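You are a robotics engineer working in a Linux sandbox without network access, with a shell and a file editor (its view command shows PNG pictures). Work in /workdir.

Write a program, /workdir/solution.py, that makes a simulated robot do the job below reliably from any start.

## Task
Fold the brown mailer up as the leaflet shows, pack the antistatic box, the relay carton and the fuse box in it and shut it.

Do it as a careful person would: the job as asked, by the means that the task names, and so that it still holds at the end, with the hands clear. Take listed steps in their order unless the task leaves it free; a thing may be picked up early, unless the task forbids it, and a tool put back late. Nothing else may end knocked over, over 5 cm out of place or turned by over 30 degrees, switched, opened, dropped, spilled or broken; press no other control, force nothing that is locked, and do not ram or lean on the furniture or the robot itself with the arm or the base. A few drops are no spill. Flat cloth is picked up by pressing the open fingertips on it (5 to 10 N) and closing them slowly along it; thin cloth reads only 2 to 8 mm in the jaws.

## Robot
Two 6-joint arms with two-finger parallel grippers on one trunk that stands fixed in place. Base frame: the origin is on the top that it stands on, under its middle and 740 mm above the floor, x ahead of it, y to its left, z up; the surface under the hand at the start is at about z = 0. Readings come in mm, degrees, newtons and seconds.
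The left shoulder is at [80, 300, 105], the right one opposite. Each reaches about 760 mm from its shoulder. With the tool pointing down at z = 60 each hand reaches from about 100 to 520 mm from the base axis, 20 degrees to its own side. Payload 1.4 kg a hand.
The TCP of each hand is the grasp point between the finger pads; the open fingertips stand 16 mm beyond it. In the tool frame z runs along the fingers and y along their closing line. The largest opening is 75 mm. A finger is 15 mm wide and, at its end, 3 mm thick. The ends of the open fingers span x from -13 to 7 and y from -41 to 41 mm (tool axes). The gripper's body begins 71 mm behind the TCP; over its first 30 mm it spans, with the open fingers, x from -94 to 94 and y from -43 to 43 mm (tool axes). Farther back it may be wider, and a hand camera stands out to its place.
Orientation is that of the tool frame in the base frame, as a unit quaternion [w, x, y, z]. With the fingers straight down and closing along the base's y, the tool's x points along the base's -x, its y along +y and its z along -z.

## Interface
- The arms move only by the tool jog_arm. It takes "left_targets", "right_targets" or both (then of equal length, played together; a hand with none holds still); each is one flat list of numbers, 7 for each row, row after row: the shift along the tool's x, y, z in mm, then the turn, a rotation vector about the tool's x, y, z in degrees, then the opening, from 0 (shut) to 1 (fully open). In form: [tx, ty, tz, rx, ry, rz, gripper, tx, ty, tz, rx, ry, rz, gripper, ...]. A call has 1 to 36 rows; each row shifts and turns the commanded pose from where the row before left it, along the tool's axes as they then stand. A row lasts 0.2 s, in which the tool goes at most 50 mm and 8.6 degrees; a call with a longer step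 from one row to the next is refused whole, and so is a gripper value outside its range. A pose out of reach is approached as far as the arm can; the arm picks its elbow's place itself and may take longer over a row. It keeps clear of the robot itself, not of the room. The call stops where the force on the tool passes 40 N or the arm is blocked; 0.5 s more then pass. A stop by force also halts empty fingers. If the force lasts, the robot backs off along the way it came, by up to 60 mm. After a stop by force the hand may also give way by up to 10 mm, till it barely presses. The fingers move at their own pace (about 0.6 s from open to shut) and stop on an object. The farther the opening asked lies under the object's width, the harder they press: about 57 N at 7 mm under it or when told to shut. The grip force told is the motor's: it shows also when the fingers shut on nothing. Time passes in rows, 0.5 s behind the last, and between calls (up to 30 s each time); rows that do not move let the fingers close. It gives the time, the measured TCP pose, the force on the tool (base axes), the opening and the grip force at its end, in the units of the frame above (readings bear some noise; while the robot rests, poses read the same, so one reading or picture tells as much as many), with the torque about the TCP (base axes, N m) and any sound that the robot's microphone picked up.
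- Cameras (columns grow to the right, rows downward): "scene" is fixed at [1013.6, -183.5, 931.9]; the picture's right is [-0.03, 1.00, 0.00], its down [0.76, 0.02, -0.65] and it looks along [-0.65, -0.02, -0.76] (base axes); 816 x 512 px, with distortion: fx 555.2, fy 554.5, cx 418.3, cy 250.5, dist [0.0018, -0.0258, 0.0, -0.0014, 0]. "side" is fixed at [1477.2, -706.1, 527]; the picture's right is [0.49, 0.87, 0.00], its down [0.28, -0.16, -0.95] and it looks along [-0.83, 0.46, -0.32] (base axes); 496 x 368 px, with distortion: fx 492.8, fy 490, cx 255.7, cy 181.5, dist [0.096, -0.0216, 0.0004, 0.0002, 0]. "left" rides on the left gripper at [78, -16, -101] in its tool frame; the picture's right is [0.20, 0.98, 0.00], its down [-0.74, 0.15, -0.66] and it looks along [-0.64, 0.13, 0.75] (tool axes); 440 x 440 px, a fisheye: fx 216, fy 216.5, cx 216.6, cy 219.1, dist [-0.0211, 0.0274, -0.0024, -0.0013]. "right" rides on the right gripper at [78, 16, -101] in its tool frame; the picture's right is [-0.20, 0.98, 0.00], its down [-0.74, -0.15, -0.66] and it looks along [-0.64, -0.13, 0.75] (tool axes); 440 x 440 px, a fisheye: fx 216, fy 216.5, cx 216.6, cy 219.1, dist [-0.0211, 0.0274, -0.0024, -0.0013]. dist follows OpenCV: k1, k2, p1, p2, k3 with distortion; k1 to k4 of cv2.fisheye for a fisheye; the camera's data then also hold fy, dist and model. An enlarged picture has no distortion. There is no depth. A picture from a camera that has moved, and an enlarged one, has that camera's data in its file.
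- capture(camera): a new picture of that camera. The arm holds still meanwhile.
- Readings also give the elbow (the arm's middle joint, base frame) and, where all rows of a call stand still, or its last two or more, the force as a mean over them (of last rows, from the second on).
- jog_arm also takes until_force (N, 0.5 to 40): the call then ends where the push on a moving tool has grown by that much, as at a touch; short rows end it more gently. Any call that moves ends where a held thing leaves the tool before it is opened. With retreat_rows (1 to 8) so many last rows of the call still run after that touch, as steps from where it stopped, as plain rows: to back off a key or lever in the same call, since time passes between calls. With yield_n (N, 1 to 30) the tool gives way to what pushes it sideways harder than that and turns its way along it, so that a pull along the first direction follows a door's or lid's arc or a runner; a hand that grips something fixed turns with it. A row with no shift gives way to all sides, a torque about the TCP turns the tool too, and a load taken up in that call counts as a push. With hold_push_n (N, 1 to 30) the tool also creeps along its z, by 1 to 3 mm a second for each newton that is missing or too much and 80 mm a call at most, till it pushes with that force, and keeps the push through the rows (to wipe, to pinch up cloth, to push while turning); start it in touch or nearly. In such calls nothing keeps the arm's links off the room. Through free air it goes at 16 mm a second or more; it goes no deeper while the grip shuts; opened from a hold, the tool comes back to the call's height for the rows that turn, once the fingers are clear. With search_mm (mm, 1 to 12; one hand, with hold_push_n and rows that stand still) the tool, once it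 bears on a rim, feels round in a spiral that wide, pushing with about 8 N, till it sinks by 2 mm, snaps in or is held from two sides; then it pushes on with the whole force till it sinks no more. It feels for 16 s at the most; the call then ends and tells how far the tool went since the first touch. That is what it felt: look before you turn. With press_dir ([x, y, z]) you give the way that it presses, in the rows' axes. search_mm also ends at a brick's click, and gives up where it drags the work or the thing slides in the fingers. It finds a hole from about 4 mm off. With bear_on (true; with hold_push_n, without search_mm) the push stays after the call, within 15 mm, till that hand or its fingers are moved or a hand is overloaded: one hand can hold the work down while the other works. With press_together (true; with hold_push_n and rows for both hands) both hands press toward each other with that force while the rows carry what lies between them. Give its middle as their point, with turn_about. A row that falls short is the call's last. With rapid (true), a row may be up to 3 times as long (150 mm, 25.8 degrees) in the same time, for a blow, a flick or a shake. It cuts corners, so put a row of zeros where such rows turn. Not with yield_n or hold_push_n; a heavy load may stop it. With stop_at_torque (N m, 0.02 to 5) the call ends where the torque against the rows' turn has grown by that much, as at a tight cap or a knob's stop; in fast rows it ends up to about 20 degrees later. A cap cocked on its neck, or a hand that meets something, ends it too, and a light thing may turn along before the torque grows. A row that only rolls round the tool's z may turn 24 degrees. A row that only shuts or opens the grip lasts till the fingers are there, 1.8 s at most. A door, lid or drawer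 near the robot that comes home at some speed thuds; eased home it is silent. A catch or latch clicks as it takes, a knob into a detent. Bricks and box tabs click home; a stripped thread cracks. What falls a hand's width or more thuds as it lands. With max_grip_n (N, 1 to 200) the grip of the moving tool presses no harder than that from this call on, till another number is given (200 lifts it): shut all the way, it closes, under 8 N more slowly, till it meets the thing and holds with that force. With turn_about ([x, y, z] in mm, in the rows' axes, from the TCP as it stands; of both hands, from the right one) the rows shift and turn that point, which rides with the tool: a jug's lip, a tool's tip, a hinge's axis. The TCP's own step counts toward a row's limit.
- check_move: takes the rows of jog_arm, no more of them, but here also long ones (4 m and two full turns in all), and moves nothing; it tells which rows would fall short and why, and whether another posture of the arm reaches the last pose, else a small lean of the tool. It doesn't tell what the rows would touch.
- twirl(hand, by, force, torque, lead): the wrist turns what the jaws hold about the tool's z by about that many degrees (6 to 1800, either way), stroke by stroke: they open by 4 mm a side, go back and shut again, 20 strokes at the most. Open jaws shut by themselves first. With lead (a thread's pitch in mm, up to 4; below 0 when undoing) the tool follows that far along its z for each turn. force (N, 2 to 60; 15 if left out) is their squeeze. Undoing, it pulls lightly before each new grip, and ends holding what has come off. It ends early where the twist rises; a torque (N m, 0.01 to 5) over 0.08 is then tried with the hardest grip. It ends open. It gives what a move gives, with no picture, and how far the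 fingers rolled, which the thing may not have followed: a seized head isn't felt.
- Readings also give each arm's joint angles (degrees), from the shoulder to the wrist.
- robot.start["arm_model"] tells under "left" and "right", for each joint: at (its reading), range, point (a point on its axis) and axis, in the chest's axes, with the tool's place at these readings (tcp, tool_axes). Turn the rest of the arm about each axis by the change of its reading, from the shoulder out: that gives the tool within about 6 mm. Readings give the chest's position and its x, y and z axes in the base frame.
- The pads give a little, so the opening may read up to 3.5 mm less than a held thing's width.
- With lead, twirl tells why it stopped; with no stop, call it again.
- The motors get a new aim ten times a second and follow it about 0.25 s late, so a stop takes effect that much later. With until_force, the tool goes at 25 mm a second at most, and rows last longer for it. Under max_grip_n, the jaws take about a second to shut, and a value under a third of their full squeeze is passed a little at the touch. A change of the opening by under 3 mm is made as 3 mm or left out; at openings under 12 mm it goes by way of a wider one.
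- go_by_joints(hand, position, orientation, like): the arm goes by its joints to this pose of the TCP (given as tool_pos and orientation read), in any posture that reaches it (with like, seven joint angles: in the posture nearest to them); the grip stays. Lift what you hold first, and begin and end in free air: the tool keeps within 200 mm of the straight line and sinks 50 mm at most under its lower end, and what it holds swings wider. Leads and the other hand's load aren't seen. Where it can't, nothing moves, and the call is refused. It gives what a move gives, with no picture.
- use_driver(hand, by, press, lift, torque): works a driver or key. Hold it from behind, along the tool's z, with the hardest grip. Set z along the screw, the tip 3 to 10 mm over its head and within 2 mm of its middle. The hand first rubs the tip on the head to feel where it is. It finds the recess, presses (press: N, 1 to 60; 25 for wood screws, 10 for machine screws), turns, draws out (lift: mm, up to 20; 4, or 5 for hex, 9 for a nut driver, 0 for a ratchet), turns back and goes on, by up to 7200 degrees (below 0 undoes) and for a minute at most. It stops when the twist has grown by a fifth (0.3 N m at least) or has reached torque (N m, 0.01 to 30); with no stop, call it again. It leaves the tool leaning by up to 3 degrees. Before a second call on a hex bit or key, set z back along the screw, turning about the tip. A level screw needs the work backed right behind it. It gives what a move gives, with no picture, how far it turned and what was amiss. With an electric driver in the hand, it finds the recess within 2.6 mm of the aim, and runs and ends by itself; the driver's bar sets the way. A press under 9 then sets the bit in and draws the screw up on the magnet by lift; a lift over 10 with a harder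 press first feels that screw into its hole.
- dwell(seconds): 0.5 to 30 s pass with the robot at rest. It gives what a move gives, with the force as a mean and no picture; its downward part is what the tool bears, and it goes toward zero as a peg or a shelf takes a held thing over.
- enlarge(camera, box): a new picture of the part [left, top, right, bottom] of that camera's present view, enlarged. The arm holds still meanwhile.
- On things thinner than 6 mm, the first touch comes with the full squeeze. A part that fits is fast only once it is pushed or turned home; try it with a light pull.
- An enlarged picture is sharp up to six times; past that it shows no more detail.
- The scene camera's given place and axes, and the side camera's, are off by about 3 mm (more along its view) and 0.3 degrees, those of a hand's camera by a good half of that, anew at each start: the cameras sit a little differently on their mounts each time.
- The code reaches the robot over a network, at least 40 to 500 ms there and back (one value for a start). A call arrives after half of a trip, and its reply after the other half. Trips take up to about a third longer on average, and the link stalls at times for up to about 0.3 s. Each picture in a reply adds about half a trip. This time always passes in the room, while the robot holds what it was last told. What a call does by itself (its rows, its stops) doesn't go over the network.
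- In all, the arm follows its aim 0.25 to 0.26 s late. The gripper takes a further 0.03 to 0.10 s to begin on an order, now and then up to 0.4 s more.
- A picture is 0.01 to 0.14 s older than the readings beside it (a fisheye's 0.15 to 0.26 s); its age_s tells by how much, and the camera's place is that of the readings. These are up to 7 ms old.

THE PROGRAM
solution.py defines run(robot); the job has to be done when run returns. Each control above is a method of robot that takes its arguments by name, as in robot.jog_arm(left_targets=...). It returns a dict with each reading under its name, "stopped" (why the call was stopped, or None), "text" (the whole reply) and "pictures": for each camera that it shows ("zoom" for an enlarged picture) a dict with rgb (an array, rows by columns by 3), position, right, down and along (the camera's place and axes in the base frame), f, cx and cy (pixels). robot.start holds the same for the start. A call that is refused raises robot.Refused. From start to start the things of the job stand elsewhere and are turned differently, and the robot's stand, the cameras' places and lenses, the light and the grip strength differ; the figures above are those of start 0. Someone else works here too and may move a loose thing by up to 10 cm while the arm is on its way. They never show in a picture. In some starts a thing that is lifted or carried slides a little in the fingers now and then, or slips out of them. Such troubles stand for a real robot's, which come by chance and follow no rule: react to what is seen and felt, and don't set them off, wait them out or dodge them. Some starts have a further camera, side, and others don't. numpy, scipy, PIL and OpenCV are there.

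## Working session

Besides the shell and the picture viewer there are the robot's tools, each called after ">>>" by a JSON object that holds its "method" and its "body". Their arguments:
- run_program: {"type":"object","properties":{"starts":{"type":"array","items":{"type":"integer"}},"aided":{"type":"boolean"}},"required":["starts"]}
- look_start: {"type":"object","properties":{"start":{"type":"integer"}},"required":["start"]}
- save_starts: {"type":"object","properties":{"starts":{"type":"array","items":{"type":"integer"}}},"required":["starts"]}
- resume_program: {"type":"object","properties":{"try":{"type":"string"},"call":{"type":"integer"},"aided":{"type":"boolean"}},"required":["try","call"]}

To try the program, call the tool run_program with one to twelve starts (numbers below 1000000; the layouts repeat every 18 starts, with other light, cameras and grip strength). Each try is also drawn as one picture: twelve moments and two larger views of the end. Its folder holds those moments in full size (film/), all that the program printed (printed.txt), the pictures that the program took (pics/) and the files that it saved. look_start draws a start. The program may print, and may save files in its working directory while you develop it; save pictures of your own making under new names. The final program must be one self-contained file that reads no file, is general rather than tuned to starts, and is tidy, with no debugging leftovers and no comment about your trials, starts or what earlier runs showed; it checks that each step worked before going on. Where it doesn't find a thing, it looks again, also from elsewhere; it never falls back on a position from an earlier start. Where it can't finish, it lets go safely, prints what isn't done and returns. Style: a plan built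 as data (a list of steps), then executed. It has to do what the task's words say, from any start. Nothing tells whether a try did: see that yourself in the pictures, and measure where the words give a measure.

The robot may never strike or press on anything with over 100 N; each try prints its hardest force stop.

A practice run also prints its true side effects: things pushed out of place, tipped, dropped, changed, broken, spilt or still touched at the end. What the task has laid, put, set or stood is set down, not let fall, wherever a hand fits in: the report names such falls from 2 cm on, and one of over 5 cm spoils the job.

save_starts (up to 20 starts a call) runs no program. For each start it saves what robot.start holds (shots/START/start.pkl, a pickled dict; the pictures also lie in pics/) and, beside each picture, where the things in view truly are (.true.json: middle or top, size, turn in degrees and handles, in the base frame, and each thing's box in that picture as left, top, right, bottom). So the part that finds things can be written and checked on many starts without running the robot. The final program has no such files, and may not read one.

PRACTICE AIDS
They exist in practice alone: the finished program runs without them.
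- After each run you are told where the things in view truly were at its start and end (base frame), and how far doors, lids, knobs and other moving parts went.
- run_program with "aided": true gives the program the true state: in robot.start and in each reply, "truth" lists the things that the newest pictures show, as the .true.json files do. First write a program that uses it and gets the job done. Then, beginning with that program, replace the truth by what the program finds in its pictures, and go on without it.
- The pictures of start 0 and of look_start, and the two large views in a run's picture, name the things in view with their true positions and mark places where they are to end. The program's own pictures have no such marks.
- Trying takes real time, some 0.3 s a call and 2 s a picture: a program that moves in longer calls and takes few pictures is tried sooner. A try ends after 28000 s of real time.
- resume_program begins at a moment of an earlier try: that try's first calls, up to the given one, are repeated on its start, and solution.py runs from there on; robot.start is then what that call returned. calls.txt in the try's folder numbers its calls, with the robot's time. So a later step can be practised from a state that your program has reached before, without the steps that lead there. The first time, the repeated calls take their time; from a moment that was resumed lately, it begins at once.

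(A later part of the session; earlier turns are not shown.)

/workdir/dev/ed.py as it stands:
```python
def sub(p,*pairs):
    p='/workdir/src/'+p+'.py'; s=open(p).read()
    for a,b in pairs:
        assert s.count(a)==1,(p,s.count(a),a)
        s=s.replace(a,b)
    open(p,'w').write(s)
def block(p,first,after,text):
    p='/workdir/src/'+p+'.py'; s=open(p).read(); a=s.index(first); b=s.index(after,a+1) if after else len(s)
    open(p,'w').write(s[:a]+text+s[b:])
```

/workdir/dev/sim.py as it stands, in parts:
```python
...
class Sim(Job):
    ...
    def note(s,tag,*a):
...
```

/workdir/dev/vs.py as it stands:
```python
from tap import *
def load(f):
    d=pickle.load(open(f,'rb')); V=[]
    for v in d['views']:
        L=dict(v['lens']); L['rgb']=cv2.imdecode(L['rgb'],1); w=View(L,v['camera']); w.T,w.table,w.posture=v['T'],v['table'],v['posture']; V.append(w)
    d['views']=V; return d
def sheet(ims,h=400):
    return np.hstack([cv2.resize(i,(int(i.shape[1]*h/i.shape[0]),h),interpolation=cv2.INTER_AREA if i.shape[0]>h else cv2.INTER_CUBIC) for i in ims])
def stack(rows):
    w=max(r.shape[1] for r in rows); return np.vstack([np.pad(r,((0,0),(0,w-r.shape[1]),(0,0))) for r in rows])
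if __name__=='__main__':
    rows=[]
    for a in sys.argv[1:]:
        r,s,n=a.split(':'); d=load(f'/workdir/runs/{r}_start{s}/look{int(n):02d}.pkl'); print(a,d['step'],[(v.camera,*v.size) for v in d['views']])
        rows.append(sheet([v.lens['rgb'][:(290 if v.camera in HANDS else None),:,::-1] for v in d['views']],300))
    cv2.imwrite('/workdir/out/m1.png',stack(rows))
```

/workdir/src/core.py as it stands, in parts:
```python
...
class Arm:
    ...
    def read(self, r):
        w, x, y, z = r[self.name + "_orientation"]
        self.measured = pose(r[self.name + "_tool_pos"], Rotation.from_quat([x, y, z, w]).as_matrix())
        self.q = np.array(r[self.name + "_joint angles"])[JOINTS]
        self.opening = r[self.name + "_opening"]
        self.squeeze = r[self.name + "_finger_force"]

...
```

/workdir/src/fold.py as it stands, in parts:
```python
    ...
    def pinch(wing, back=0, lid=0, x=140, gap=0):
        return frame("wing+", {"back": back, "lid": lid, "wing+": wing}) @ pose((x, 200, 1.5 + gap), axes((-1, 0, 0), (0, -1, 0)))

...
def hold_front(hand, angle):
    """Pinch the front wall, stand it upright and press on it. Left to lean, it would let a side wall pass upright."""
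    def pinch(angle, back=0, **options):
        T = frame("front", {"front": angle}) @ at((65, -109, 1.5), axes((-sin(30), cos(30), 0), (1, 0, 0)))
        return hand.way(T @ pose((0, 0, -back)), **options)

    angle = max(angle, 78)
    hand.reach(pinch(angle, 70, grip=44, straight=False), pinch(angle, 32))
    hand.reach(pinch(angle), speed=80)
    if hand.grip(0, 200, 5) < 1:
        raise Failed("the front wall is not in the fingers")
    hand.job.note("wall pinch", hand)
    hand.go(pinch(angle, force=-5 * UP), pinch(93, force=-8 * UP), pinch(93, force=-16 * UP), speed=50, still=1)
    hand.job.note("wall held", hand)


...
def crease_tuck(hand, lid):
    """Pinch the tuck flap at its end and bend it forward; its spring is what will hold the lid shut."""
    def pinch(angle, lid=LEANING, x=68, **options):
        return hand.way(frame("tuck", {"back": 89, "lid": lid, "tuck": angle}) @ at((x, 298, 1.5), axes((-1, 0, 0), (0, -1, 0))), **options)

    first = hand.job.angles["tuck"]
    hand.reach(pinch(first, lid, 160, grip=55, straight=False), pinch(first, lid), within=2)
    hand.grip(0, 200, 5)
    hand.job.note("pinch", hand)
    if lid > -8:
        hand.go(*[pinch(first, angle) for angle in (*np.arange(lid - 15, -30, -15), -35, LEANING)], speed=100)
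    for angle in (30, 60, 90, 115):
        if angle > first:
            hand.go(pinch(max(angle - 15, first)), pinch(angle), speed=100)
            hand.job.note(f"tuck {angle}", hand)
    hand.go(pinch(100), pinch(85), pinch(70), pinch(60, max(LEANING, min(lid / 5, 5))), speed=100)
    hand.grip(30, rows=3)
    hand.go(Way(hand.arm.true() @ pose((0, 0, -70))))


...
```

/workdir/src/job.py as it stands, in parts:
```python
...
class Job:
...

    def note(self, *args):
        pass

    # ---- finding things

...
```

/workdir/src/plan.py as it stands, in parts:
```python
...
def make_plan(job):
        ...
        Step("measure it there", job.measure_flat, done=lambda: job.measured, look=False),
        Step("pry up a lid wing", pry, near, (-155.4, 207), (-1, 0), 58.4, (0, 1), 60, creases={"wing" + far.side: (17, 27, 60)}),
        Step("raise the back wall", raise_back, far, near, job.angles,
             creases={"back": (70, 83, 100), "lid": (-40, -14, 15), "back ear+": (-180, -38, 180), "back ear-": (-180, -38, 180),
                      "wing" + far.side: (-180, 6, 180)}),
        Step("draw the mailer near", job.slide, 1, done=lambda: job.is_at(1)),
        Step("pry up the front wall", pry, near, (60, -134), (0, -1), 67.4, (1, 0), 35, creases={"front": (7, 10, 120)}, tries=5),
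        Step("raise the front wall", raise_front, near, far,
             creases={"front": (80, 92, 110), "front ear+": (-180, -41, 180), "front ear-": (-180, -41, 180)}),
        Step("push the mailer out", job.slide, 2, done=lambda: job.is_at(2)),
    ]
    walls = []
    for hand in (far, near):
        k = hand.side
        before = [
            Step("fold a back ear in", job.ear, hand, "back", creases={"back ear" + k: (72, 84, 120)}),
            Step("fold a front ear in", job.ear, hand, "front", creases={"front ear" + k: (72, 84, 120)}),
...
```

```bash
cd /workdir/dev; export OMP_NUM_THREADS=1 OPENBLAS_NUM_THREADS=1; (timeout 550 python3 t21.py 065:24:18,22,26,30,32,34,35,36,37,38,39 > /tmp/a.txt 2>&1 & timeout 550 python3 t21.py 065:19:18,19,20,21,22,26,27 065:22:18,19,20,21 > /tmp/b.txt 2>&1; wait); cut -c1-200 /tmp/a.txt /tmp/b.txt
```

```text
065:24:18 roll a side wa q0.86 1.1s (-0.6,-1.6,0.5) l(1,1,1) r(0,4,1) I-=95[99]
065:24:22 roll a side wa q0.76 1.2s (-1.4,-1.2,0.7) l(2,-0,1) r(1,4,1) I+=95[99] t-=84[80] I-=95[99]
065:24:32 crease the tuc q0.80 1.2s (-1.3,-1.5,0.3) l(2,2,1) r(1,3,1) t+=84[95] I+=95[85] t-=84[80] I-=95[99]
065:24:34 crease a lid w q0.80 1.5s (-1.2,-2.1,0.2) l(2,2,-0) r(1,2,1) T=51[55] t+=84[95] I+=95[85] t-=84[92] I-=95[88]
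065:24:35 shut the lid   q0.78 2.3s (-0.7,-1.8,0.8) l(1,-0,-0) r(0,5,0) t+=84[94] I+=95[86] t-=84[90] I-=95[89]
065:24:36 shut the lid   q0.78 1.0s (-0.4,-1.1,0.2) l(1,2,-0) r(1,3,1) t+=84[93] I+=95[86] t-=84[90] I-=95[89]
065:24:37 shut the lid   q0.77 2.4s (-1.0,-1.6,0.4) l(2,1,-0) r(1,4,1) t+=84[94] I+=95[86] t-=84[90] I-=95[89]
065:24:38 shut the lid   q0.78 1.2s (0.7,-1.1,0.0) l(-0,2,-0) r(-1,1,0) t+=84[93] I+=95[86] t-=84[90] I-=95[90]
065:24:39 shut the lid   q0.87 1.3s (0.5,-2.3,0.7) l(-0,1,-1) r(-0,4,0) t+=84[93] I+=95[86] t-=84[89] I-=95[90]
065:19:18 roll a side wa q0.86 3.5s (0.2,-1.0,-0.5) l(1,2,1) r(0,-1,1) t-=13[26] I-=30[16] BE-=84[89]
065:19:19 roll a side wa q0.86 3.7s (-0.2,-1.8,0.4) l(1,2,1) r(-1,2,1) t-=8[26] I-=35[16] FE-=79[83] BE-=72[89]
065:19:20 roll a side wa q0.82 1.7s (0.0,-1.3,0.3) l(0,1,1) r(0,2,1) t-=17[43] I-=43[16] FE-=79[83] BE-=80[84]
065:19:21 roll a side wa q0.87 3.5s (0.2,-1.3,-0.2) l(1,2,1) r(-0,0,0) FE-=76[84] BE-=78[87]
065:19:22 roll a side wa q0.83 1.3s (-0.2,-1.2,-0.6) l(1,5,1) r(-0,-1,1) t-=84[80] I-=95[99]
065:19:26 roll a side wa q0.82 0.7s (-0.8,-1.0,0.0) l(2,2,0) r(-0,2,1) t-=84[80] I-=95[99]
065:19:27 roll a side wa q0.81 1.2s (0.0,-1.4,-0.1) l(1,2,0) r(-1,2,2) L=-25[-20] I+=95[99] t-=84[80] I-=95[99]
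065:22:18 roll a side wa q0.78 2.9s (0.3,-0.8,-0.1) l(-0,1,1) r(0,-0,0) t+=23[28] I+=35[30]
065:22:19 roll a side wa q0.79 3.7s (-0.0,-0.9,-0.1) l(1,1,1) r(0,1,1) t+=19[28] I+=39[30]
065:22:20 roll a side wa q0.80 4.4s (1.4,-1.2,-0.0) l(-0,1,-0) r(-1,1,1) I+=67[72]
065:22:21 roll a side wa q0.79 4.1s (1.1,-1.9,-0.3) l(-0,3,-0) r(-1,1,1) t+=37[34] I+=68[73] FE+=76[83]
```

```bash
cd /workdir; cat > /tmp/e3.py <<'E'
import sys; sys.path.insert(0,'/workdir/dev')
from ed import *
sub('fold',("pinch(60, max(LEANING, min(lid / 5, 5)))","pinch(60, LEANING if lid < -8 else 0)"),("pinch(angle, 70, grip=44, straight=False)","pinch(angle, 70, grip=56, straight=False)"))
sub('plan',('"front": (80, 92, 110)','"front": (77, 88, 110)'))
E
python3 /tmp/e3.py; cat > dev/build.py <<'E'
"""concatenate src into one file, without the dev notes"""
import re,sys,ast
out=[]
for m in 'core shape sight track hand fold job plan'.split():
    s=open(f'/workdir/src/{m}.py').read()
    s=re.sub(r'^from (core|shape|sight|track|hand|fold|job) import \*\n+','',s,flags=re.M)
    s=re.sub(r'^ *(hand\.job|self)\.note\(.*\n','',s,flags=re.M)
    s=s.replace('    def note(self, *args):\n        pass\n\n','')
    s=re.sub(r'^ *self\.misfit = .*\n','',s,flags=re.M)
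    out.append(s.strip('\n'))
s=open('/workdir/src/head.txt').read()+'\n\n\n'.join(out)+'\n'
ast.parse(s); assert 'note' not in s
open(sys.argv[1] if len(sys.argv)>1 else '/workdir/out/built.py','w').write(s); print(len(s.split('\n')),'lines')
E
cat > src/head.txt <<'E'
"""Fold the flat mailer into a box, pack three things in it and shut it.

The cameras and the arms' true joint angles are calibrated on the flat blank. A plan of steps is then carried out;
after each step the mailer's pose and creases are measured again, and a step that hasn't worked is repeated.
Lengths are in mm, angles in degrees, forces in newtons.
"""
E
python3 dev/build.py; export OMP_NUM_THREADS=1; cd dev; timeout 300 python3 sim.py 2 99 | tail -3; cd ..; cp -r src dev/src_066; cat solution.py
```

```text
1832 lines
import sys; sys.path.insert(0,'/workdir/dev')
from tap import *
def run(robot): go(robot,aid=False)
```

>>> {"method": "run_program", "body": {"starts": [30,31,32,33,34,35,36,37,38,39,40,41], "aided": true}}

```text
start 30: the program ran to its end; ended at 773 s after 485 calls; force stops 1, the hardest at 40 N; side effects: none; picture: runs/066_start30/film.png
truly, at the start (base frame, mm): brown mailer middle [252.0, 260.0, 2.0], turned 111.0 degrees; antistatic box middle [365.0, -238.0, 9.0], turned 41.0 degrees; brown mailer inside top [249.0, 258.0, 3.0], turned 111.0 degrees; relay carton middle [203.0, -43.0, 9.0], turned -28.0 degrees; fuse box middle [346.0, -79.0, 9.0], turned 20.0 degrees; brown mailer front wall middle [346.0, 296.0, 2.0], turned to 0.0 degrees (shut 90.0, open 0.0); brown mailer left front ear middle [394.0, 170.0, 2.0], turned to -0.0 degrees (shut 90.0, open 0.0); brown mailer right front ear middle [296.0, 421.0, 2.0], turned to -0.0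 degrees (shut 90.0, open 0.0); brown mailer left outer wall middle [304.0, 127.0, 2.0], turned to 0.0 degrees (shut 90.0, open 0.0); brown mailer right outer wall middle [201.0, 392.0, 2.0], turned to 0.0 degrees (shut 90.0, open 0.0); brown mailer left wall top middle [318.0, 92.0, 2.0], turned to 0.0 degrees (shut 90.0, open 0.0); brown mailer right wall top middle [187.0, 427.0, 2.0], turned to 0.0 degrees (shut 90.0, open 0.0); brown mailer left inner wall middle [331.0, 58.0, 2.0], turned to 0.0 degrees (shut 90.0, open 0.0); brown mailer back wall middle [159.0, 223.0, 2.0], turned to -0.0 degrees (shut 90.0, open 0.0); brown mailer left back ear middle [209.0, 98.0, 2.0], turned to 0.0 degrees (shut 90.0, open 0.0); brown mailer right inner wall middle [174.0, 462.0, 2.0], turned to 0.0 degrees (shut 90.0, open 0.0)
truly, at the end (base frame, mm): brown mailer middle [375.0, 55.0, 2.0], turned 104.0 degrees; antistatic box middle [280.0, -317.0, 9.0], turned -14.0 degrees; brown mailer inside top [371.0, 54.0, 3.0], turned 104.0 degrees; relay carton middle [381.0, -323.0, 9.0], turned 165.0 degrees; fuse box middle [295.0, -255.0, 9.0], turned -30.0 degrees; brown mailer left wall top middle [412.0, -91.0, 58.0], turned to 41.2 degrees (shut 90.0, open 0.0); brown mailer left inner wall middle [404.0, -60.0, 70.0], turned to 72.2 degrees (shut 90.0, open 0.0); brown mailer right lid wing middle [250.0, 150.0, 130.0], turned to 0.2 degrees (shut 90.0, open 0.0); brown mailer left lid wing middle [312.0, -87.0, 131.0], turned to 6.0 degrees (shut 90.0, open 0.0); brown mailer left outer wall middle [407.0, -71.0, 28.0], turned to 51.5 degrees (shut 90.0, open 0.0); brown mailer right front ear middle [422.0, 201.0, 34.0], turned to -29.3 degrees (shut 90.0, open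 0.0); brown mailer right inner wall middle [323.0, 265.0, 2.0], turned to 0.2 degrees (shut 90.0, open 0.0); brown mailer left front ear middle [436.0, -40.0, 34.0], turned to 87.4 degrees (shut 90.0, open 0.0); brown mailer right wall top middle [332.0, 229.0, 2.0], turned to 0.7 degrees (shut 90.0, open 0.0); brown mailer left back ear middle [363.0, -60.0, 37.0], turned to 84.5 degrees (shut 90.0, open 0.0); brown mailer right outer wall middle [341.0, 193.0, 2.0], turned to 0.2 degrees (shut 90.0, open 0.0)
truly, parts that move: brown mailer front wall turns from 90 (shut) to 0 (open) degrees: 0 at the start, 0 to 159.8 on the way, 90.2 at the end; brown mailer left front ear turns from 90 (shut) to 0 (open) degrees: -0 at the start, -72.9 to 155.3 on the way, 87.4 at the end; brown mailer right front ear turns from 90 (shut) to 0 (open) degrees: -0 at the start, -72.9 to 1.4 on the way, -29.3 at the end; brown mailer left outer wall turns from 90 (shut) to 0 (open) degrees: 0 at the start, -0.2 to 90.4 on the way, 51.5 at the end; brown mailer right outer wall turns from 90 (shut) to 0 (open) degrees: 0 at the start, -2.4 to 1.2 on the way, 0.2 at the end; brown mailer left wall top turns from 90 (shut) to 0 (open) degrees: 0 at the start, -1.4 to 74.6 on the way, 41.2 at the end; brown mailer right wall top turns from 90 (shut) to 0 (open) degrees: 0 at the start, 0 to 12.2 on the way, 0.7 at the end; brown mailer left inner wall turns from 90 (shut) to 0 (open) degrees: 0 at the start, 0 to 122.3 on the way, 72.2 at the end

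start 31: the program ran to its end; ended at 500 s after 250 calls; force stops 0; side effects: none; picture: runs/066_start31/film.png
truly, at the start (base frame, mm): brown mailer middle [255.0, 81.0, 2.0], turned 139.0 degrees; antistatic box middle [314.0, -328.0, 9.0], turned -46.0 degrees; brown mailer inside top [253.0, 78.0, 3.0], turned 139.0 degrees; relay carton middle [568.0, -166.0, 9.0], turned -147.0 degrees; fuse box middle [408.0, -397.0, 9.0], turned -17.0 degrees; brown mailer front wall middle [321.0, 156.0, 2.0], turned to 0.0 degrees (shut 90.0, open 0.0); brown mailer right front ear middle [219.0, 244.0, 2.0], turned to 0.0 degrees (shut 90.0, open 0.0); brown mailer left front ear middle [422.0, 67.0, 2.0], turned to 0.0 degrees (shut 90.0, open 0.0); brown mailer left lid wing middle [216.0, -151.0, 2.0], turned to 0.0 degrees (shut 90.0, open 0.0); brown mailer left inner wall middle [418.0, -62.0, 2.0], turned to 0.0 degrees (shut 90.0, open 0.0); brown mailer left back ear middle [292.0, -83.0, 2.0], turned to 0.0 degrees (shut 90.0, open 0.0); brown mailer left wall top middle [391.0, -38.0, 2.0], turned to 0.0 degrees (shut 90.0, open 0.0); brown mailer right outer wall middle [148.0, 174.0, 2.0], turned to 0.0 degrees (shut 90.0, open 0.0); brown mailer left outer wall middle [363.0, -13.0, 2.0], turned to 0.0 degrees (shut 90.0, open 0.0); brown mailer right wall top middle [120.0, 199.0, 2.0], turned to 0.0 degrees (shut 90.0, open 0.0); brown mailer right inner wall middle [92.0, 223.0, 2.0], turned to 0.0 degrees (shut 90.0, open 0.0)
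truly, at the end (base frame, mm): brown mailer middle [307.0, -30.0, 2.0], turned 93.0 degrees; antistatic box middle [277.0, -549.0, 9.0], turned -14.0 degrees; brown mailer inside top [303.0, -31.0, 3.0], turned 93.0 degrees; relay carton middle [196.0, -468.0, 9.0], turned 120.0 degrees; fuse box middle [408.0, -397.0, 9.0], turned -17.0 degrees; brown mailer right lid wing middle [197.0, 86.0, 129.0], turned to 8.1 degrees (shut 90.0, open 0.0); brown mailer left lid wing middle [208.0, -159.0, 128.0], turned to 0.1 degrees (shut 90.0, open 0.0); brown mailer right inner wall middle [294.0, 186.0, 2.0], turned to -0.1 degrees (shut 90.0, open 0.0); brown mailer left inner wall middle [320.0, -247.0, 2.0], turned to 0.3 degrees (shut 90.0, open 0.0); brown mailer right wall top middle [296.0, 149.0, 2.0], turned to 0.3 degrees (shut 90.0, open 0.0); brown mailer left wall top middle [317.0, -210.0, 2.0], turned to 0.3 degrees (shut 90.0, open 0.0); brown mailer right outer wall middle [299.0, 112.0, 2.0], turned to 0.0 degrees (shut 90.0, open 0.0); brown mailer left outer wall middle [315.0, -173.0, 2.0], turned to 0.0 degrees (shut 90.0, open 0.0); brown mailer left back ear middle [226.0, -164.0, 31.0], turned to -36.7 degrees (shut 90.0, open 0.0); brown mailer right back ear middle [211.0, 93.0, 31.0], turned to -36.7 degrees (shut 90.0, open 0.0); brown mailer right front ear middle [398.0, 110.0, 2.0], turned to 0.2 degrees (shut 90.0, open 0.0)
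truly, parts that move: brown mailer front wall turns from 90 (shut) to 0 (open) degrees: 0 at the start, -0.1 to 11.2 on the way, 0 at the end; brown mailer right front ear turns from 90 (shut) to 0 (open) degrees: 0 at the start, 0 to 0.3 on the way, 0.2 at the end; brown mailer left front ear turns from 90 (shut) to 0 (open) degrees: 0 at the start, 0 to 1.9 on the way, 0.8 at the end; brown mailer left lid wing turns from 90 (shut) to 0 (open) degrees: 0 at the start, 0 to 0.1 on the way, 0.1 at the end; brown mailer left inner wall turns from 90 (shut) to 0 (open) degrees: 0 at the start, 0 to 2.7 on the way, 0.3 at the end; brown mailer left back ear turns from 90 (shut) to 0 (open) degrees: 0 at the start, -76.5 to 0.9 on the way, -36.7 at the end; brown mailer left wall top turns from 90 (shut) to 0 (open) degrees: 0 at the start, -0.1 to 12.7 on the way, 0.3 at the end; brown mailer right outer wall turns from 90 (shut) to 0 (open) degrees: 0 at the start, 0 to 0.7 on the way, 0 at the end

start 32: the program ran to its end; ended at 771 s after 458 calls; force stops 2, the hardest at 40 N; side effects: none; picture: runs/066_start32/film.png
truly, at the start (base frame, mm): brown mailer middle [244.0, 217.0, 2.0], turned 101.0 degrees; antistatic box middle [307.0, -188.0, 9.0], turned 122.0 degrees; brown mailer inside top [240.0, 216.0, 3.0], turned 101.0 degrees; relay carton middle [394.0, -3.0, 9.0], turned -66.0 degrees; fuse box middle [135.0, -90.0, 9.0], turned 77.0 degrees; brown mailer front wall middle [342.0, 236.0, 2.0], turned to 0.0 degrees (shut 90.0, open 0.0); brown mailer right front ear middle [316.0, 368.0, 2.0], turned to -0.0 degrees (shut 90.0, open 0.0); brown mailer right outer wall middle [217.0, 357.0, 2.0], turned to 0.0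 degrees (shut 90.0, open 0.0); brown mailer left front ear middle [366.0, 103.0, 2.0], turned to -0.0 degrees (shut 90.0, open 0.0); brown mailer right wall top middle [210.0, 394.0, 2.0], turned to 0.0 degrees (shut 90.0, open 0.0); brown mailer right inner wall middle [203.0, 430.0, 2.0], turned to 0.0 degrees (shut 90.0, open 0.0); brown mailer left outer wall middle [270.0, 77.0, 2.0], turned to 0.0 degrees (shut 90.0, open 0.0); brown mailer back wall middle [145.0, 198.0, 2.0], turned to -0.0 degrees (shut 90.0, open 0.0); brown mailer right back ear middle [121.0, 331.0, 2.0], turned to 0.0 degrees (shut 90.0, open 0.0); brown mailer left wall top middle [277.0, 40.0, 2.0], turned to 0.0 degrees (shut 90.0, open 0.0); brown mailer left inner wall middle [284.0, 4.0, 2.0], turned to 0.0 degrees (shut 90.0, open 0.0)
truly, at the end (base frame, mm): brown mailer middle [365.0, 38.0, 2.0], turned 94.0 degrees; antistatic box middle [273.0, -322.0, 9.0], turned -15.0 degrees; brown mailer inside top [361.0, 37.0, 3.0], turned 94.0 degrees; relay carton middle [372.0, -327.0, 9.0], turned 166.0 degrees; fuse box middle [288.0, -258.0, 9.0], turned -31.0 degrees; brown mailer left wall top middle [376.0, -116.0, 55.0], turned to 37.0 degrees (shut 90.0, open 0.0); brown mailer left inner wall middle [374.0, -86.0, 71.0], turned to 73.0 degrees (shut 90.0, open 0.0); brown mailer left lid wing middle [280.0, -91.0, 131.0], turned to 5.7 degrees (shut 90.0, open 0.0); brown mailer right lid wing middle [261.0, 154.0, 130.0], turned to 0.0 degrees (shut 90.0, open 0.0); brown mailer left outer wall middle [374.0, -93.0, 27.0], turned to 47.8 degrees (shut 90.0, open 0.0); brown mailer right front ear middle [432.0, 177.0, 34.0], turned to -11.2 degrees (shut 90.0, open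 0.0); brown mailer left front ear middle [412.0, -68.0, 37.0], turned to 83.2 degrees (shut 90.0, open 0.0); brown mailer right inner wall middle [351.0, 254.0, 3.0], turned to 0.1 degrees (shut 90.0, open 0.0); brown mailer right wall top middle [353.0, 217.0, 2.0], turned to 0.2 degrees (shut 90.0, open 0.0); brown mailer left back ear middle [334.0, -71.0, 36.0], turned to 87.5 degrees (shut 90.0, open 0.0); brown mailer right outer wall middle [356.0, 180.0, 2.0], turned to 0.6 degrees (shut 90.0, open 0.0)
truly, parts that move: brown mailer front wall turns from 90 (shut) to 0 (open) degrees: 0 at the start, 0 to 147.2 on the way, 84.6 at the end; brown mailer right front ear turns from 90 (shut) to 0 (open) degrees: -0 at the start, -27.9 to 0.1 on the way, -11.2 at the end; brown mailer right outer wall turns from 90 (shut) to 0 (open) degrees: 0 at the start, -2.6 to 2.7 on the way, 0.6 at the end; brown mailer left front ear turns from 90 (shut) to 0 (open) degrees: -0 at the start, -27.9 to 162.4 on the way, 83.2 at the end; brown mailer right wall top turns from 90 (shut) to 0 (open) degrees: 0 at the start, 0 to 11.8 on the way, 0.2 at the end; brown mailer right inner wall turns from 90 (shut) to 0 (open) degrees: 0 at the start, 0 to 2.5 on the way, 0.1 at the end; brown mailer left outer wall turns from 90 (shut) to 0 (open) degrees: 0 at the start, -0.2 to 90.4 on the way, 47.8 at the end; brown mailer back wall turns from 90 (shut) to 0 (open) degrees: -0 at the start, -0.1 to 87.3 on the way, 86.6 at the end

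start 33: the program ran to its end; ended at 995 s after 522 calls; force stops 0; side effects: none; picture: runs/066_start33/film.png
truly, at the start (base frame, mm): brown mailer middle [282.0, 257.0, 2.0], turned 82.0 degrees; antistatic box middle [331.0, -174.0, 9.0], turned 116.0 degrees; brown mailer inside top [278.0, 257.0, 3.0], turned 82.0 degrees; relay carton middle [134.0, -42.0, 9.0], turned -96.0 degrees; fuse box middle [219.0, -155.0, 9.0], turned 1.0 degrees; brown mailer front wall middle [381.0, 243.0, 2.0], turned to 0.0 degrees (shut 90.0, open 0.0); brown mailer right front ear middle [399.0, 376.0, 2.0], turned to -0.0 degrees (shut 90.0, open 0.0); brown mailer right outer wall middle [301.0, 398.0, 2.0], turned to 0.0 degrees (shut 90.0, open 0.0); brown mailer right wall top middle [307.0, 435.0, 2.0], turned to 0.0 degrees (shut 90.0, open 0.0); brown mailer left front ear middle [361.0, 109.0, 2.0], turned to -0.0 degrees (shut 90.0, open 0.0); brown mailer right inner wall middle [312.0, 471.0, 2.0], turned to 0.0 degrees (shut 90.0, open 0.0); brown mailer back wall middle [182.0, 271.0, 2.0], turned to -0.0 degrees (shut 90.0, open 0.0); brown mailer right back ear middle [202.0, 404.0, 2.0], turned to 0.0 degrees (shut 90.0, open 0.0); brown mailer left outer wall middle [262.0, 116.0, 2.0], turned to 0.0 degrees (shut 90.0, open 0.0); brown mailer left wall top middle [256.0, 79.0, 2.0], turned to 0.0 degrees (shut 90.0, open 0.0); brown mailer left back ear middle [164.0, 137.0, 2.0], turned to 0.0 degrees (shut 90.0, open 0.0)
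truly, at the end (base frame, mm): brown mailer middle [385.0, 40.0, 2.0], turned 91.0 degrees; antistatic box middle [302.0, -292.0, 9.0], turned 179.0 degrees; brown mailer inside top [381.0, 40.0, 3.0], turned 91.0 degrees; relay carton middle [406.0, -297.0, 9.0], turned 165.0 degrees; fuse box middle [187.0, -170.0, 9.0], turned 21.0 degrees; brown mailer left wall top middle [388.0, -111.0, 57.0], turned to 41.7 degrees (shut 90.0, open 0.0); brown mailer left inner wall middle [387.0, -79.0, 70.0], turned to 72.1 degrees (shut 90.0, open 0.0); brown mailer left lid wing middle [297.0, -84.0, 132.0], turned to 6.2 degrees (shut 90.0, open 0.0); brown mailer right lid wing middle [289.0, 161.0, 132.0], turned to 0.0 degrees (shut 90.0, open 0.0); brown mailer left outer wall middle [388.0, -90.0, 28.0], turned to 50.2 degrees (shut 90.0, open 0.0); brown mailer right front ear middle [465.0, 171.0, 35.0], turned to -37.0 degrees (shut 90.0, open 0.0); brown mailer right inner wall middle [380.0, 257.0, 2.0], turned to 0.2 degrees (shut 90.0, open 0.0); brown mailer left front ear middle [423.0, -64.0, 33.0], turned to 88.5 degrees (shut 90.0, open 0.0); brown mailer right wall top middle [381.0, 220.0, 2.0], turned to 0.2 degrees (shut 90.0, open 0.0); brown mailer left back ear middle [349.0, -67.0, 36.0], turned to 87.5 degrees (shut 90.0, open 0.0); brown mailer right outer wall middle [382.0, 183.0, 2.0], turned to 0.3 degrees (shut 90.0, open 0.0)
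truly, parts that move: brown mailer front wall turns from 90 (shut) to 0 (open) degrees: 0 at the start, 0 to 159.8 on the way, 91.9 at the end; brown mailer right front ear turns from 90 (shut) to 0 (open) degrees: -0 at the start, -72.9 to 0.1 on the way, -37 at the end; brown mailer right outer wall turns from 90 (shut) to 0 (open) degrees: 0 at the start, -4 to 3.1 on the way, 0.3 at the end; brown mailer right wall top turns from 90 (shut) to 0 (open) degrees: 0 at the start, 0 to 11 on the way, 0.2 at the end; brown mailer left front ear turns from 90 (shut) to 0 (open) degrees: -0 at the start, -72.9 to 165.1 on the way, 88.5 at the end; brown mailer right inner wall turns from 90 (shut) to 0 (open) degrees: 0 at the start, -0.1 to 4.1 on the way, 0.2 at the end; brown mailer back wall turns from 90 (shut) to 0 (open) degrees: -0 at the start, -0.1 to 89.4 on the way, 86.5 at the end; brown mailer right back ear turns from 90 (shut) to 0 (open) degrees: 0 at the start, -74.2 to 1.4 on the way, -35.9 at the end

start 34: the program ran to its end; ended at 148 s after 124 calls; force stops 0; side effects: none; picture: runs/066_start34/film.png
truly, at the start (base frame, mm): brown mailer middle [326.0, 269.0, 2.0], turned 71.0 degrees; antistatic box middle [86.0, 96.0, 9.0], turned 172.0 degrees; brown mailer inside top [322.0, 270.0, 3.0], turned 71.0 degrees; relay carton middle [379.0, -155.0, 9.0], turned 18.0 degrees; fuse box middle [441.0, -42.0, 9.0], turned 98.0 degrees; brown mailer front wall middle [421.0, 236.0, 2.0], turned to 0.0 degrees (shut 90.0, open 0.0); brown mailer right front ear middle [464.0, 364.0, 2.0], turned to -0.0 degrees (shut 90.0, open 0.0); brown mailer right outer wall middle [372.0, 404.0, 2.0], turned to 0.0 degrees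 (shut 90.0, open 0.0); brown mailer right wall top middle [384.0, 439.0, 2.0], turned to 0.0 degrees (shut 90.0, open 0.0); brown mailer back wall middle [231.0, 302.0, 2.0], turned to -0.0 degrees (shut 90.0, open 0.0); brown mailer right inner wall middle [396.0, 474.0, 2.0], turned to 0.0 degrees (shut 90.0, open 0.0); brown mailer right back ear middle [276.0, 429.0, 2.0], turned to 0.0 degrees (shut 90.0, open 0.0); brown mailer left front ear middle [376.0, 109.0, 2.0], turned to -0.0 degrees (shut 90.0, open 0.0); brown mailer left outer wall middle [280.0, 134.0, 2.0], turned to 0.0 degrees (shut 90.0, open 0.0); brown mailer left wall top middle [268.0, 99.0, 2.0], turned to 0.0 degrees (shut 90.0, open 0.0); brown mailer left back ear middle [189.0, 173.0, 2.0], turned to 0.0 degrees (shut 90.0, open 0.0)
truly, at the end (base frame, mm): brown mailer middle [326.0, 269.0, 2.0], turned 71.0 degrees; antistatic box middle [158.0, -158.0, 9.0], turned -76.0 degrees; brown mailer inside top [322.0, 270.0, 3.0], turned 71.0 degrees; relay carton middle [463.0, -215.0, 9.0], turned 60.0 degrees; fuse box middle [441.0, -42.0, 9.0], turned 98.0 degrees; brown mailer right lid wing middle [176.0, 450.0, 2.0], turned to 0.0 degrees (shut 90.0, open 0.0); brown mailer right back ear middle [276.0, 429.0, 2.0], turned to 0.0 degrees (shut 90.0, open 0.0); brown mailer lid middle [138.0, 334.0, 2.0], turned to -0.0 degrees (shut 90.0, open 0.0); brown mailer back wall middle [231.0, 302.0, 2.0], turned to -0.0 degrees (shut 90.0, open 0.0); brown mailer tuck flap middle [47.0, 364.0, 2.0], turned to -0.0 degrees (shut 90.0, open 0.0); brown mailer right outer wall middle [372.0, 404.0, 2.0], turned to 0.0 degrees (shut 90.0, open 0.0); brown mailer right wall top middle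 [384.0, 439.0, 2.0], turned to 0.0 degrees (shut 90.0, open 0.0); brown mailer left inner wall middle [256.0, 64.0, 2.0], turned to 0.0 degrees (shut 90.0, open 0.0); brown mailer right inner wall middle [396.0, 474.0, 2.0], turned to 0.0 degrees (shut 90.0, open 0.0); brown mailer left lid wing middle [97.0, 218.0, 2.0], turned to 0.0 degrees (shut 90.0, open 0.0); brown mailer left back ear middle [189.0, 173.0, 2.0], turned to 0.0 degrees (shut 90.0, open 0.0)
truly, parts that move: brown mailer front wall turns from 90 (shut) to 0 (open) degrees: 0 at the start, 0 to 0 on the way, 0 at the end; brown mailer right front ear turns from 90 (shut) to 0 (open) degrees: -0 at the start, -0 to -0 on the way, -0 at the end; brown mailer right outer wall turns from 90 (shut) to 0 (open) degrees: 0 at the start, 0 to 0 on the way, 0 at the end; brown mailer right wall top turns from 90 (shut) to 0 (open) degrees: 0 at the start, 0 to 0 on the way, 0 at the end; brown mailer back wall turns from 90 (shut) to 0 (open) degrees: -0 at the start, -0 to -0 on the way, -0 at the end; brown mailer right inner wall turns from 90 (shut) to 0 (open) degrees: 0 at the start, 0 to 0 on the way, 0 at the end; brown mailer right back ear turns from 90 (shut) to 0 (open) degrees: 0 at the start, 0 to 0 on the way, 0 at the end; brown mailer left front ear turns from 90 (shut) to 0 (open) degrees: -0 at the start, -0 to -0 on the way, -0 at the end

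start 35: the program ran to its end; ended at 774 s after 464 calls; force stops 0; side effects: none; picture: runs/066_start35/film.png
truly, at the start (base frame, mm): brown mailer middle [305.0, 212.0, 2.0], turned 83.0 degrees; antistatic box middle [364.0, -275.0, 9.0], turned -27.0 degrees; brown mailer inside top [301.0, 212.0, 3.0], turned 83.0 degrees; relay carton middle [409.0, -85.0, 9.0], turned -151.0 degrees; fuse box middle [131.0, -38.0, 9.0], turned 134.0 degrees; brown mailer right front ear middle [420.0, 333.0, 2.0], turned to -0.0 degrees (shut 90.0, open 0.0); brown mailer right outer wall middle [323.0, 353.0, 2.0], turned to 0.0 degrees (shut 90.0, open 0.0); brown mailer front wall middle [404.0, 199.0, 2.0], turned to 0.0 degrees (shut 90.0, open 0.0); brown mailer right wall top middle [328.0, 390.0, 2.0], turned to 0.0 degrees (shut 90.0, open 0.0); brown mailer right inner wall middle [332.0, 427.0, 2.0], turned to 0.0 degrees (shut 90.0, open 0.0); brown mailer right back ear middle [224.0, 358.0, 2.0], turned to 0.0 degrees (shut 90.0, open 0.0); brown mailer back wall middle [205.0, 225.0, 2.0], turned to -0.0 degrees (shut 90.0, open 0.0); brown mailer left front ear middle [386.0, 66.0, 2.0], turned to -0.0 degrees (shut 90.0, open 0.0); brown mailer left outer wall middle [287.0, 71.0, 2.0], turned to 0.0 degrees (shut 90.0, open 0.0); brown mailer right lid wing middle [121.0, 359.0, 2.0], turned to 0.0 degrees (shut 90.0, open 0.0); brown mailer left wall top middle [282.0, 34.0, 2.0], turned to 0.0 degrees (shut 90.0, open 0.0)
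truly, at the end (base frame, mm): brown mailer middle [359.0, 32.0, 2.0], turned 92.0 degrees; antistatic box middle [270.0, -322.0, 9.0], turned -14.0 degrees; brown mailer inside top [355.0, 32.0, 3.0], turned 92.0 degrees; relay carton middle [377.0, -331.0, 9.0], turned 166.0 degrees; fuse box middle [297.0, -260.0, 9.0], turned 150.0 degrees; brown mailer left wall top middle [366.0, -119.0, 58.0], turned to 41.8 degrees (shut 90.0, open 0.0); brown mailer left inner wall middle [364.0, -87.0, 72.0], turned to 68.5 degrees (shut 90.0, open 0.0); brown mailer left lid wing middle [270.0, -95.0, 132.0], turned to 7.1 degrees (shut 90.0, open 0.0); brown mailer right lid wing middle [256.0, 150.0, 130.0], turned to 0.0 degrees (shut 90.0, open 0.0); brown mailer right front ear middle [432.0, 168.0, 34.0], turned to -20.5 degrees (shut 90.0, open 0.0); brown mailer left outer wall middle [365.0, -98.0, 28.0], turned to 51.4 degrees (shut 90.0, open 0.0); brown mailer right inner wall middle [350.0, 248.0, 2.0], turned to 0.2 degrees (shut 90.0, open 0.0); brown mailer left front ear middle [402.0, -74.0, 36.0], turned to 84.4 degrees (shut 90.0, open 0.0); brown mailer right wall top middle [351.0, 211.0, 2.0], turned to 0.2 degrees (shut 90.0, open 0.0); brown mailer left back ear middle [324.0, -76.0, 37.0], turned to 87.4 degrees (shut 90.0, open 0.0); brown mailer right outer wall middle [353.0, 174.0, 2.0], turned to 0.3 degrees (shut 90.0, open 0.0)
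truly, parts that move: brown mailer right front ear turns from 90 (shut) to 0 (open) degrees: -0 at the start, -42.1 to 2.1 on the way, -20.5 at the end; brown mailer right outer wall turns from 90 (shut) to 0 (open) degrees: 0 at the start, -3.7 to 2.1 on the way, 0.3 at the end; brown mailer front wall turns from 90 (shut) to 0 (open) degrees: 0 at the start, 0 to 150.9 on the way, 86.5 at the end; brown mailer right wall top turns from 90 (shut) to 0 (open) degrees: 0 at the start, 0 to 13.2 on the way, 0.2 at the end; brown mailer right inner wall turns from 90 (shut) to 0 (open) degrees: 0 at the start, 0 to 1.8 on the way, 0.2 at the end; brown mailer right back ear turns from 90 (shut) to 0 (open) degrees: 0 at the start, -72.4 to 0.6 on the way, -34.1 at the end; brown mailer back wall turns from 90 (shut) to 0 (open) degrees: -0 at the start, -0.1 to 88 on the way, 85 at the end; brown mailer left front ear turns from 90 (shut) to 0 (open) degrees: -0 at the start, -42.1 to 156.5 on the way, 84.4 at the end

start 36: the program ran to its end; ended at 784 s after 424 calls; force stops 0; side effects: none; picture: runs/066_start36/film.png
truly, at the start (base frame, mm): brown mailer middle [294.0, -70.0, 2.0], turned 100.0 degrees; antistatic box middle [561.0, -452.0, 9.0], turned -44.0 degrees; brown mailer inside top [290.0, -71.0, 3.0], turned 100.0 degrees; relay carton middle [516.0, -112.0, 9.0], turned 39.0 degrees; fuse box middle [452.0, -293.0, 9.0], turned -65.0 degrees; brown mailer left inner wall middle [331.0, -283.0, 2.0], turned to 0.0 degrees (shut 90.0, open 0.0); brown mailer left wall top middle [325.0, -247.0, 2.0], turned to 0.0 degrees (shut 90.0, open 0.0); brown mailer left front ear middle [415.0, -186.0, 2.0], turned to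 -0.0 degrees (shut 90.0, open 0.0); brown mailer left outer wall middle [318.0, -210.0, 2.0], turned to 0.0 degrees (shut 90.0, open 0.0); brown mailer left back ear middle [219.0, -220.0, 2.0], turned to 0.0 degrees (shut 90.0, open 0.0); brown mailer right inner wall middle [257.0, 144.0, 2.0], turned to 0.0 degrees (shut 90.0, open 0.0); brown mailer right front ear middle [368.0, 80.0, 2.0], turned to -0.0 degrees (shut 90.0, open 0.0); brown mailer right wall top middle [263.0, 107.0, 2.0], turned to 0.0 degrees (shut 90.0, open 0.0); brown mailer front wall middle [393.0, -53.0, 2.0], turned to 0.0 degrees (shut 90.0, open 0.0); brown mailer right outer wall middle [269.0, 71.0, 2.0], turned to 0.0 degrees (shut 90.0, open 0.0); brown mailer left lid wing middle [117.0, -225.0, 2.0], turned to 0.0 degrees (shut 90.0, open 0.0)
truly, at the end (base frame, mm): brown mailer middle [354.0, -40.0, 2.0], turned 86.0 degrees; antistatic box middle [561.0, -452.0, 9.0], turned -44.0 degrees; brown mailer inside top [350.0, -39.0, 3.0], turned 86.0 degrees; relay carton middle [274.0, -545.0, 9.0], turned -20.0 degrees; fuse box middle [199.0, -472.0, 9.0], turned 0.0 degrees; brown mailer right inner wall middle [364.0, 100.0, 93.0], turned to 12.6 degrees (shut 90.0, open 0.0); brown mailer right wall top middle [365.0, 111.0, 58.0], turned to 45.4 degrees (shut 90.0, open 0.0); brown mailer right lid wing middle [263.0, 89.0, 130.0], turned to 7.4 degrees (shut 90.0, open 0.0); brown mailer left lid wing middle [243.0, -155.0, 128.0], turned to 0.0 degrees (shut 90.0, open 0.0); brown mailer left front ear middle [425.0, -177.0, 34.0], turned to -22.9 degrees (shut 90.0, open 0.0); brown mailer left inner wall middle [339.0, -256.0, 3.0], turned to 0.1 degrees (shut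 90.0, open 0.0); brown mailer right outer wall middle [363.0, 90.0, 28.0], turned to 50.6 degrees (shut 90.0, open 0.0); brown mailer left wall top middle [342.0, -219.0, 2.0], turned to 0.7 degrees (shut 90.0, open 0.0); brown mailer right front ear middle [400.0, 65.0, 36.0], turned to 84.8 degrees (shut 90.0, open 0.0); brown mailer left outer wall middle [344.0, -182.0, 2.0], turned to 0.4 degrees (shut 90.0, open 0.0); brown mailer right back ear middle [322.0, 68.0, 37.0], turned to 89.4 degrees (shut 90.0, open 0.0)
truly, parts that move: brown mailer left inner wall turns from 90 (shut) to 0 (open) degrees: 0 at the start, 0 to 2.9 on the way, 0.1 at the end; brown mailer left wall top turns from 90 (shut) to 0 (open) degrees: 0 at the start, 0 to 12.2 on the way, 0.7 at the end; brown mailer left front ear turns from 90 (shut) to 0 (open) degrees: -0 at the start, -40.3 to 2 on the way, -22.9 at the end; brown mailer left outer wall turns from 90 (shut) to 0 (open) degrees: 0 at the start, -2.6 to 2.1 on the way, 0.4 at the end; brown mailer left back ear turns from 90 (shut) to 0 (open) degrees: 0 at the start, -75.9 to 1.1 on the way, -36.3 at the end; brown mailer right inner wall turns from 90 (shut) to 0 (open) degrees: 0 at the start, -0.1 to 25.4 on the way, 12.6 at the end; brown mailer right front ear turns from 90 (shut) to 0 (open) degrees: -0 at the start, -40.3 to 154.6 on the way, 84.8 at the end; brown mailer right wall top turns from 90 (shut) to 0 (open) degrees: 0 at the start, 0 to 78.9 on the way, 45.4 at the end

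start 37: the program ran to its end; ended at 884 s after 464 calls; force stops 0; side effects: none; picture: runs/066_start37/film.png
truly, at the start (base frame, mm): brown mailer middle [274.0, 231.0, 2.0], turned 112.0 degrees; antistatic box middle [121.0, -80.0, 9.0], turned -18.0 degrees; brown mailer inside top [270.0, 230.0, 3.0], turned 112.0 degrees; relay carton middle [329.0, -202.0, 9.0], turned 40.0 degrees; fuse box middle [414.0, -94.0, 9.0], turned 42.0 degrees; brown mailer front wall middle [367.0, 269.0, 2.0], turned to 0.0 degrees (shut 90.0, open 0.0); brown mailer right front ear middle [315.0, 393.0, 2.0], turned to -0.0 degrees (shut 90.0, open 0.0); brown mailer left front ear middle [416.0, 143.0, 2.0], turned to -0.0 degrees (shut 90.0, open 0.0); brown mailer right outer wall middle [221.0, 363.0, 2.0], turned to 0.0 degrees (shut 90.0, open 0.0); brown mailer left outer wall middle [327.0, 99.0, 2.0], turned to 0.0 degrees (shut 90.0, open 0.0); brown mailer right wall top middle [207.0, 398.0, 2.0], turned to 0.0 degrees (shut 90.0, open 0.0); brown mailer left wall top middle [341.0, 64.0, 2.0], turned to 0.0 degrees (shut 90.0, open 0.0); brown mailer back wall middle [180.0, 194.0, 2.0], turned to -0.0 degrees (shut 90.0, open 0.0); brown mailer right inner wall middle [193.0, 432.0, 2.0], turned to 0.0 degrees (shut 90.0, open 0.0); brown mailer right back ear middle [131.0, 319.0, 2.0], turned to 0.0 degrees (shut 90.0, open 0.0); brown mailer left inner wall middle [355.0, 30.0, 2.0], turned to 0.0 degrees (shut 90.0, open 0.0)
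truly, at the end (base frame, mm): brown mailer middle [342.0, 31.0, 2.0], turned 95.0 degrees; antistatic box middle [254.0, -323.0, 9.0], turned 166.0 degrees; brown mailer inside top [338.0, 31.0, 3.0], turned 95.0 degrees; relay carton middle [363.0, -330.0, 9.0], turned -15.0 degrees; fuse box middle [275.0, -261.0, 9.0], turned -30.0 degrees; brown mailer left wall top middle [354.0, -119.0, 58.0], turned to 41.5 degrees (shut 90.0, open 0.0); brown mailer left inner wall middle [352.0, -86.0, 70.0], turned to 72.1 degrees (shut 90.0, open 0.0); brown mailer left lid wing middle [256.0, -99.0, 131.0], turned to 7.6 degrees (shut 90.0, open 0.0); brown mailer right lid wing middle [233.0, 145.0, 130.0], turned to 0.0 degrees (shut 90.0, open 0.0); brown mailer left outer wall middle [353.0, -98.0, 28.0], turned to 51.5 degrees (shut 90.0, open 0.0); brown mailer right front ear middle [410.0, 170.0, 34.0], turned to -21.8 degrees (shut 90.0, open 0.0); brown mailer left front ear middle [389.0, -73.0, 36.0], turned to 84.9 degrees (shut 90.0, open 0.0); brown mailer right inner wall middle [324.0, 247.0, 2.0], turned to 0.1 degrees (shut 90.0, open 0.0); brown mailer right wall top middle [327.0, 210.0, 2.0], turned to 0.3 degrees (shut 90.0, open 0.0); brown mailer left back ear middle [311.0, -78.0, 37.0], turned to 87.3 degrees (shut 90.0, open 0.0); brown mailer right outer wall middle [330.0, 173.0, 2.0], turned to 0.1 degrees (shut 90.0, open 0.0)
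truly, parts that move: brown mailer front wall turns from 90 (shut) to 0 (open) degrees: 0 at the start, 0 to 150.3 on the way, 87.1 at the end; brown mailer right front ear turns from 90 (shut) to 0 (open) degrees: -0 at the start, -40 to 3.3 on the way, -21.8 at the end; brown mailer left front ear turns from 90 (shut) to 0 (open) degrees: -0 at the start, -40 to 154.9 on the way, 84.9 at the end; brown mailer right outer wall turns from 90 (shut) to 0 (open) degrees: 0 at the start, -3.8 to 3.5 on the way, 0.1 at the end; brown mailer left outer wall turns from 90 (shut) to 0 (open) degrees: 0 at the start, -0.1 to 90.4 on the way, 51.5 at the end; brown mailer right wall top turns from 90 (shut) to 0 (open) degrees: 0 at the start, 0 to 12.8 on the way, 0.3 at the end; brown mailer left wall top turns from 90 (shut) to 0 (open) degrees: 0 at the start, -2.1 to 74.5 on the way, 41.5 at the end; brown mailer back wall turns from 90 (shut) to 0 (open) degrees: -0 at the start, -0.1 to 85 on the way, 84.7 at the end

start 38: the program ran to its end; ended at 705 s after 439 calls; force stops 0; side effects: none; picture: runs/066_start38/film.png
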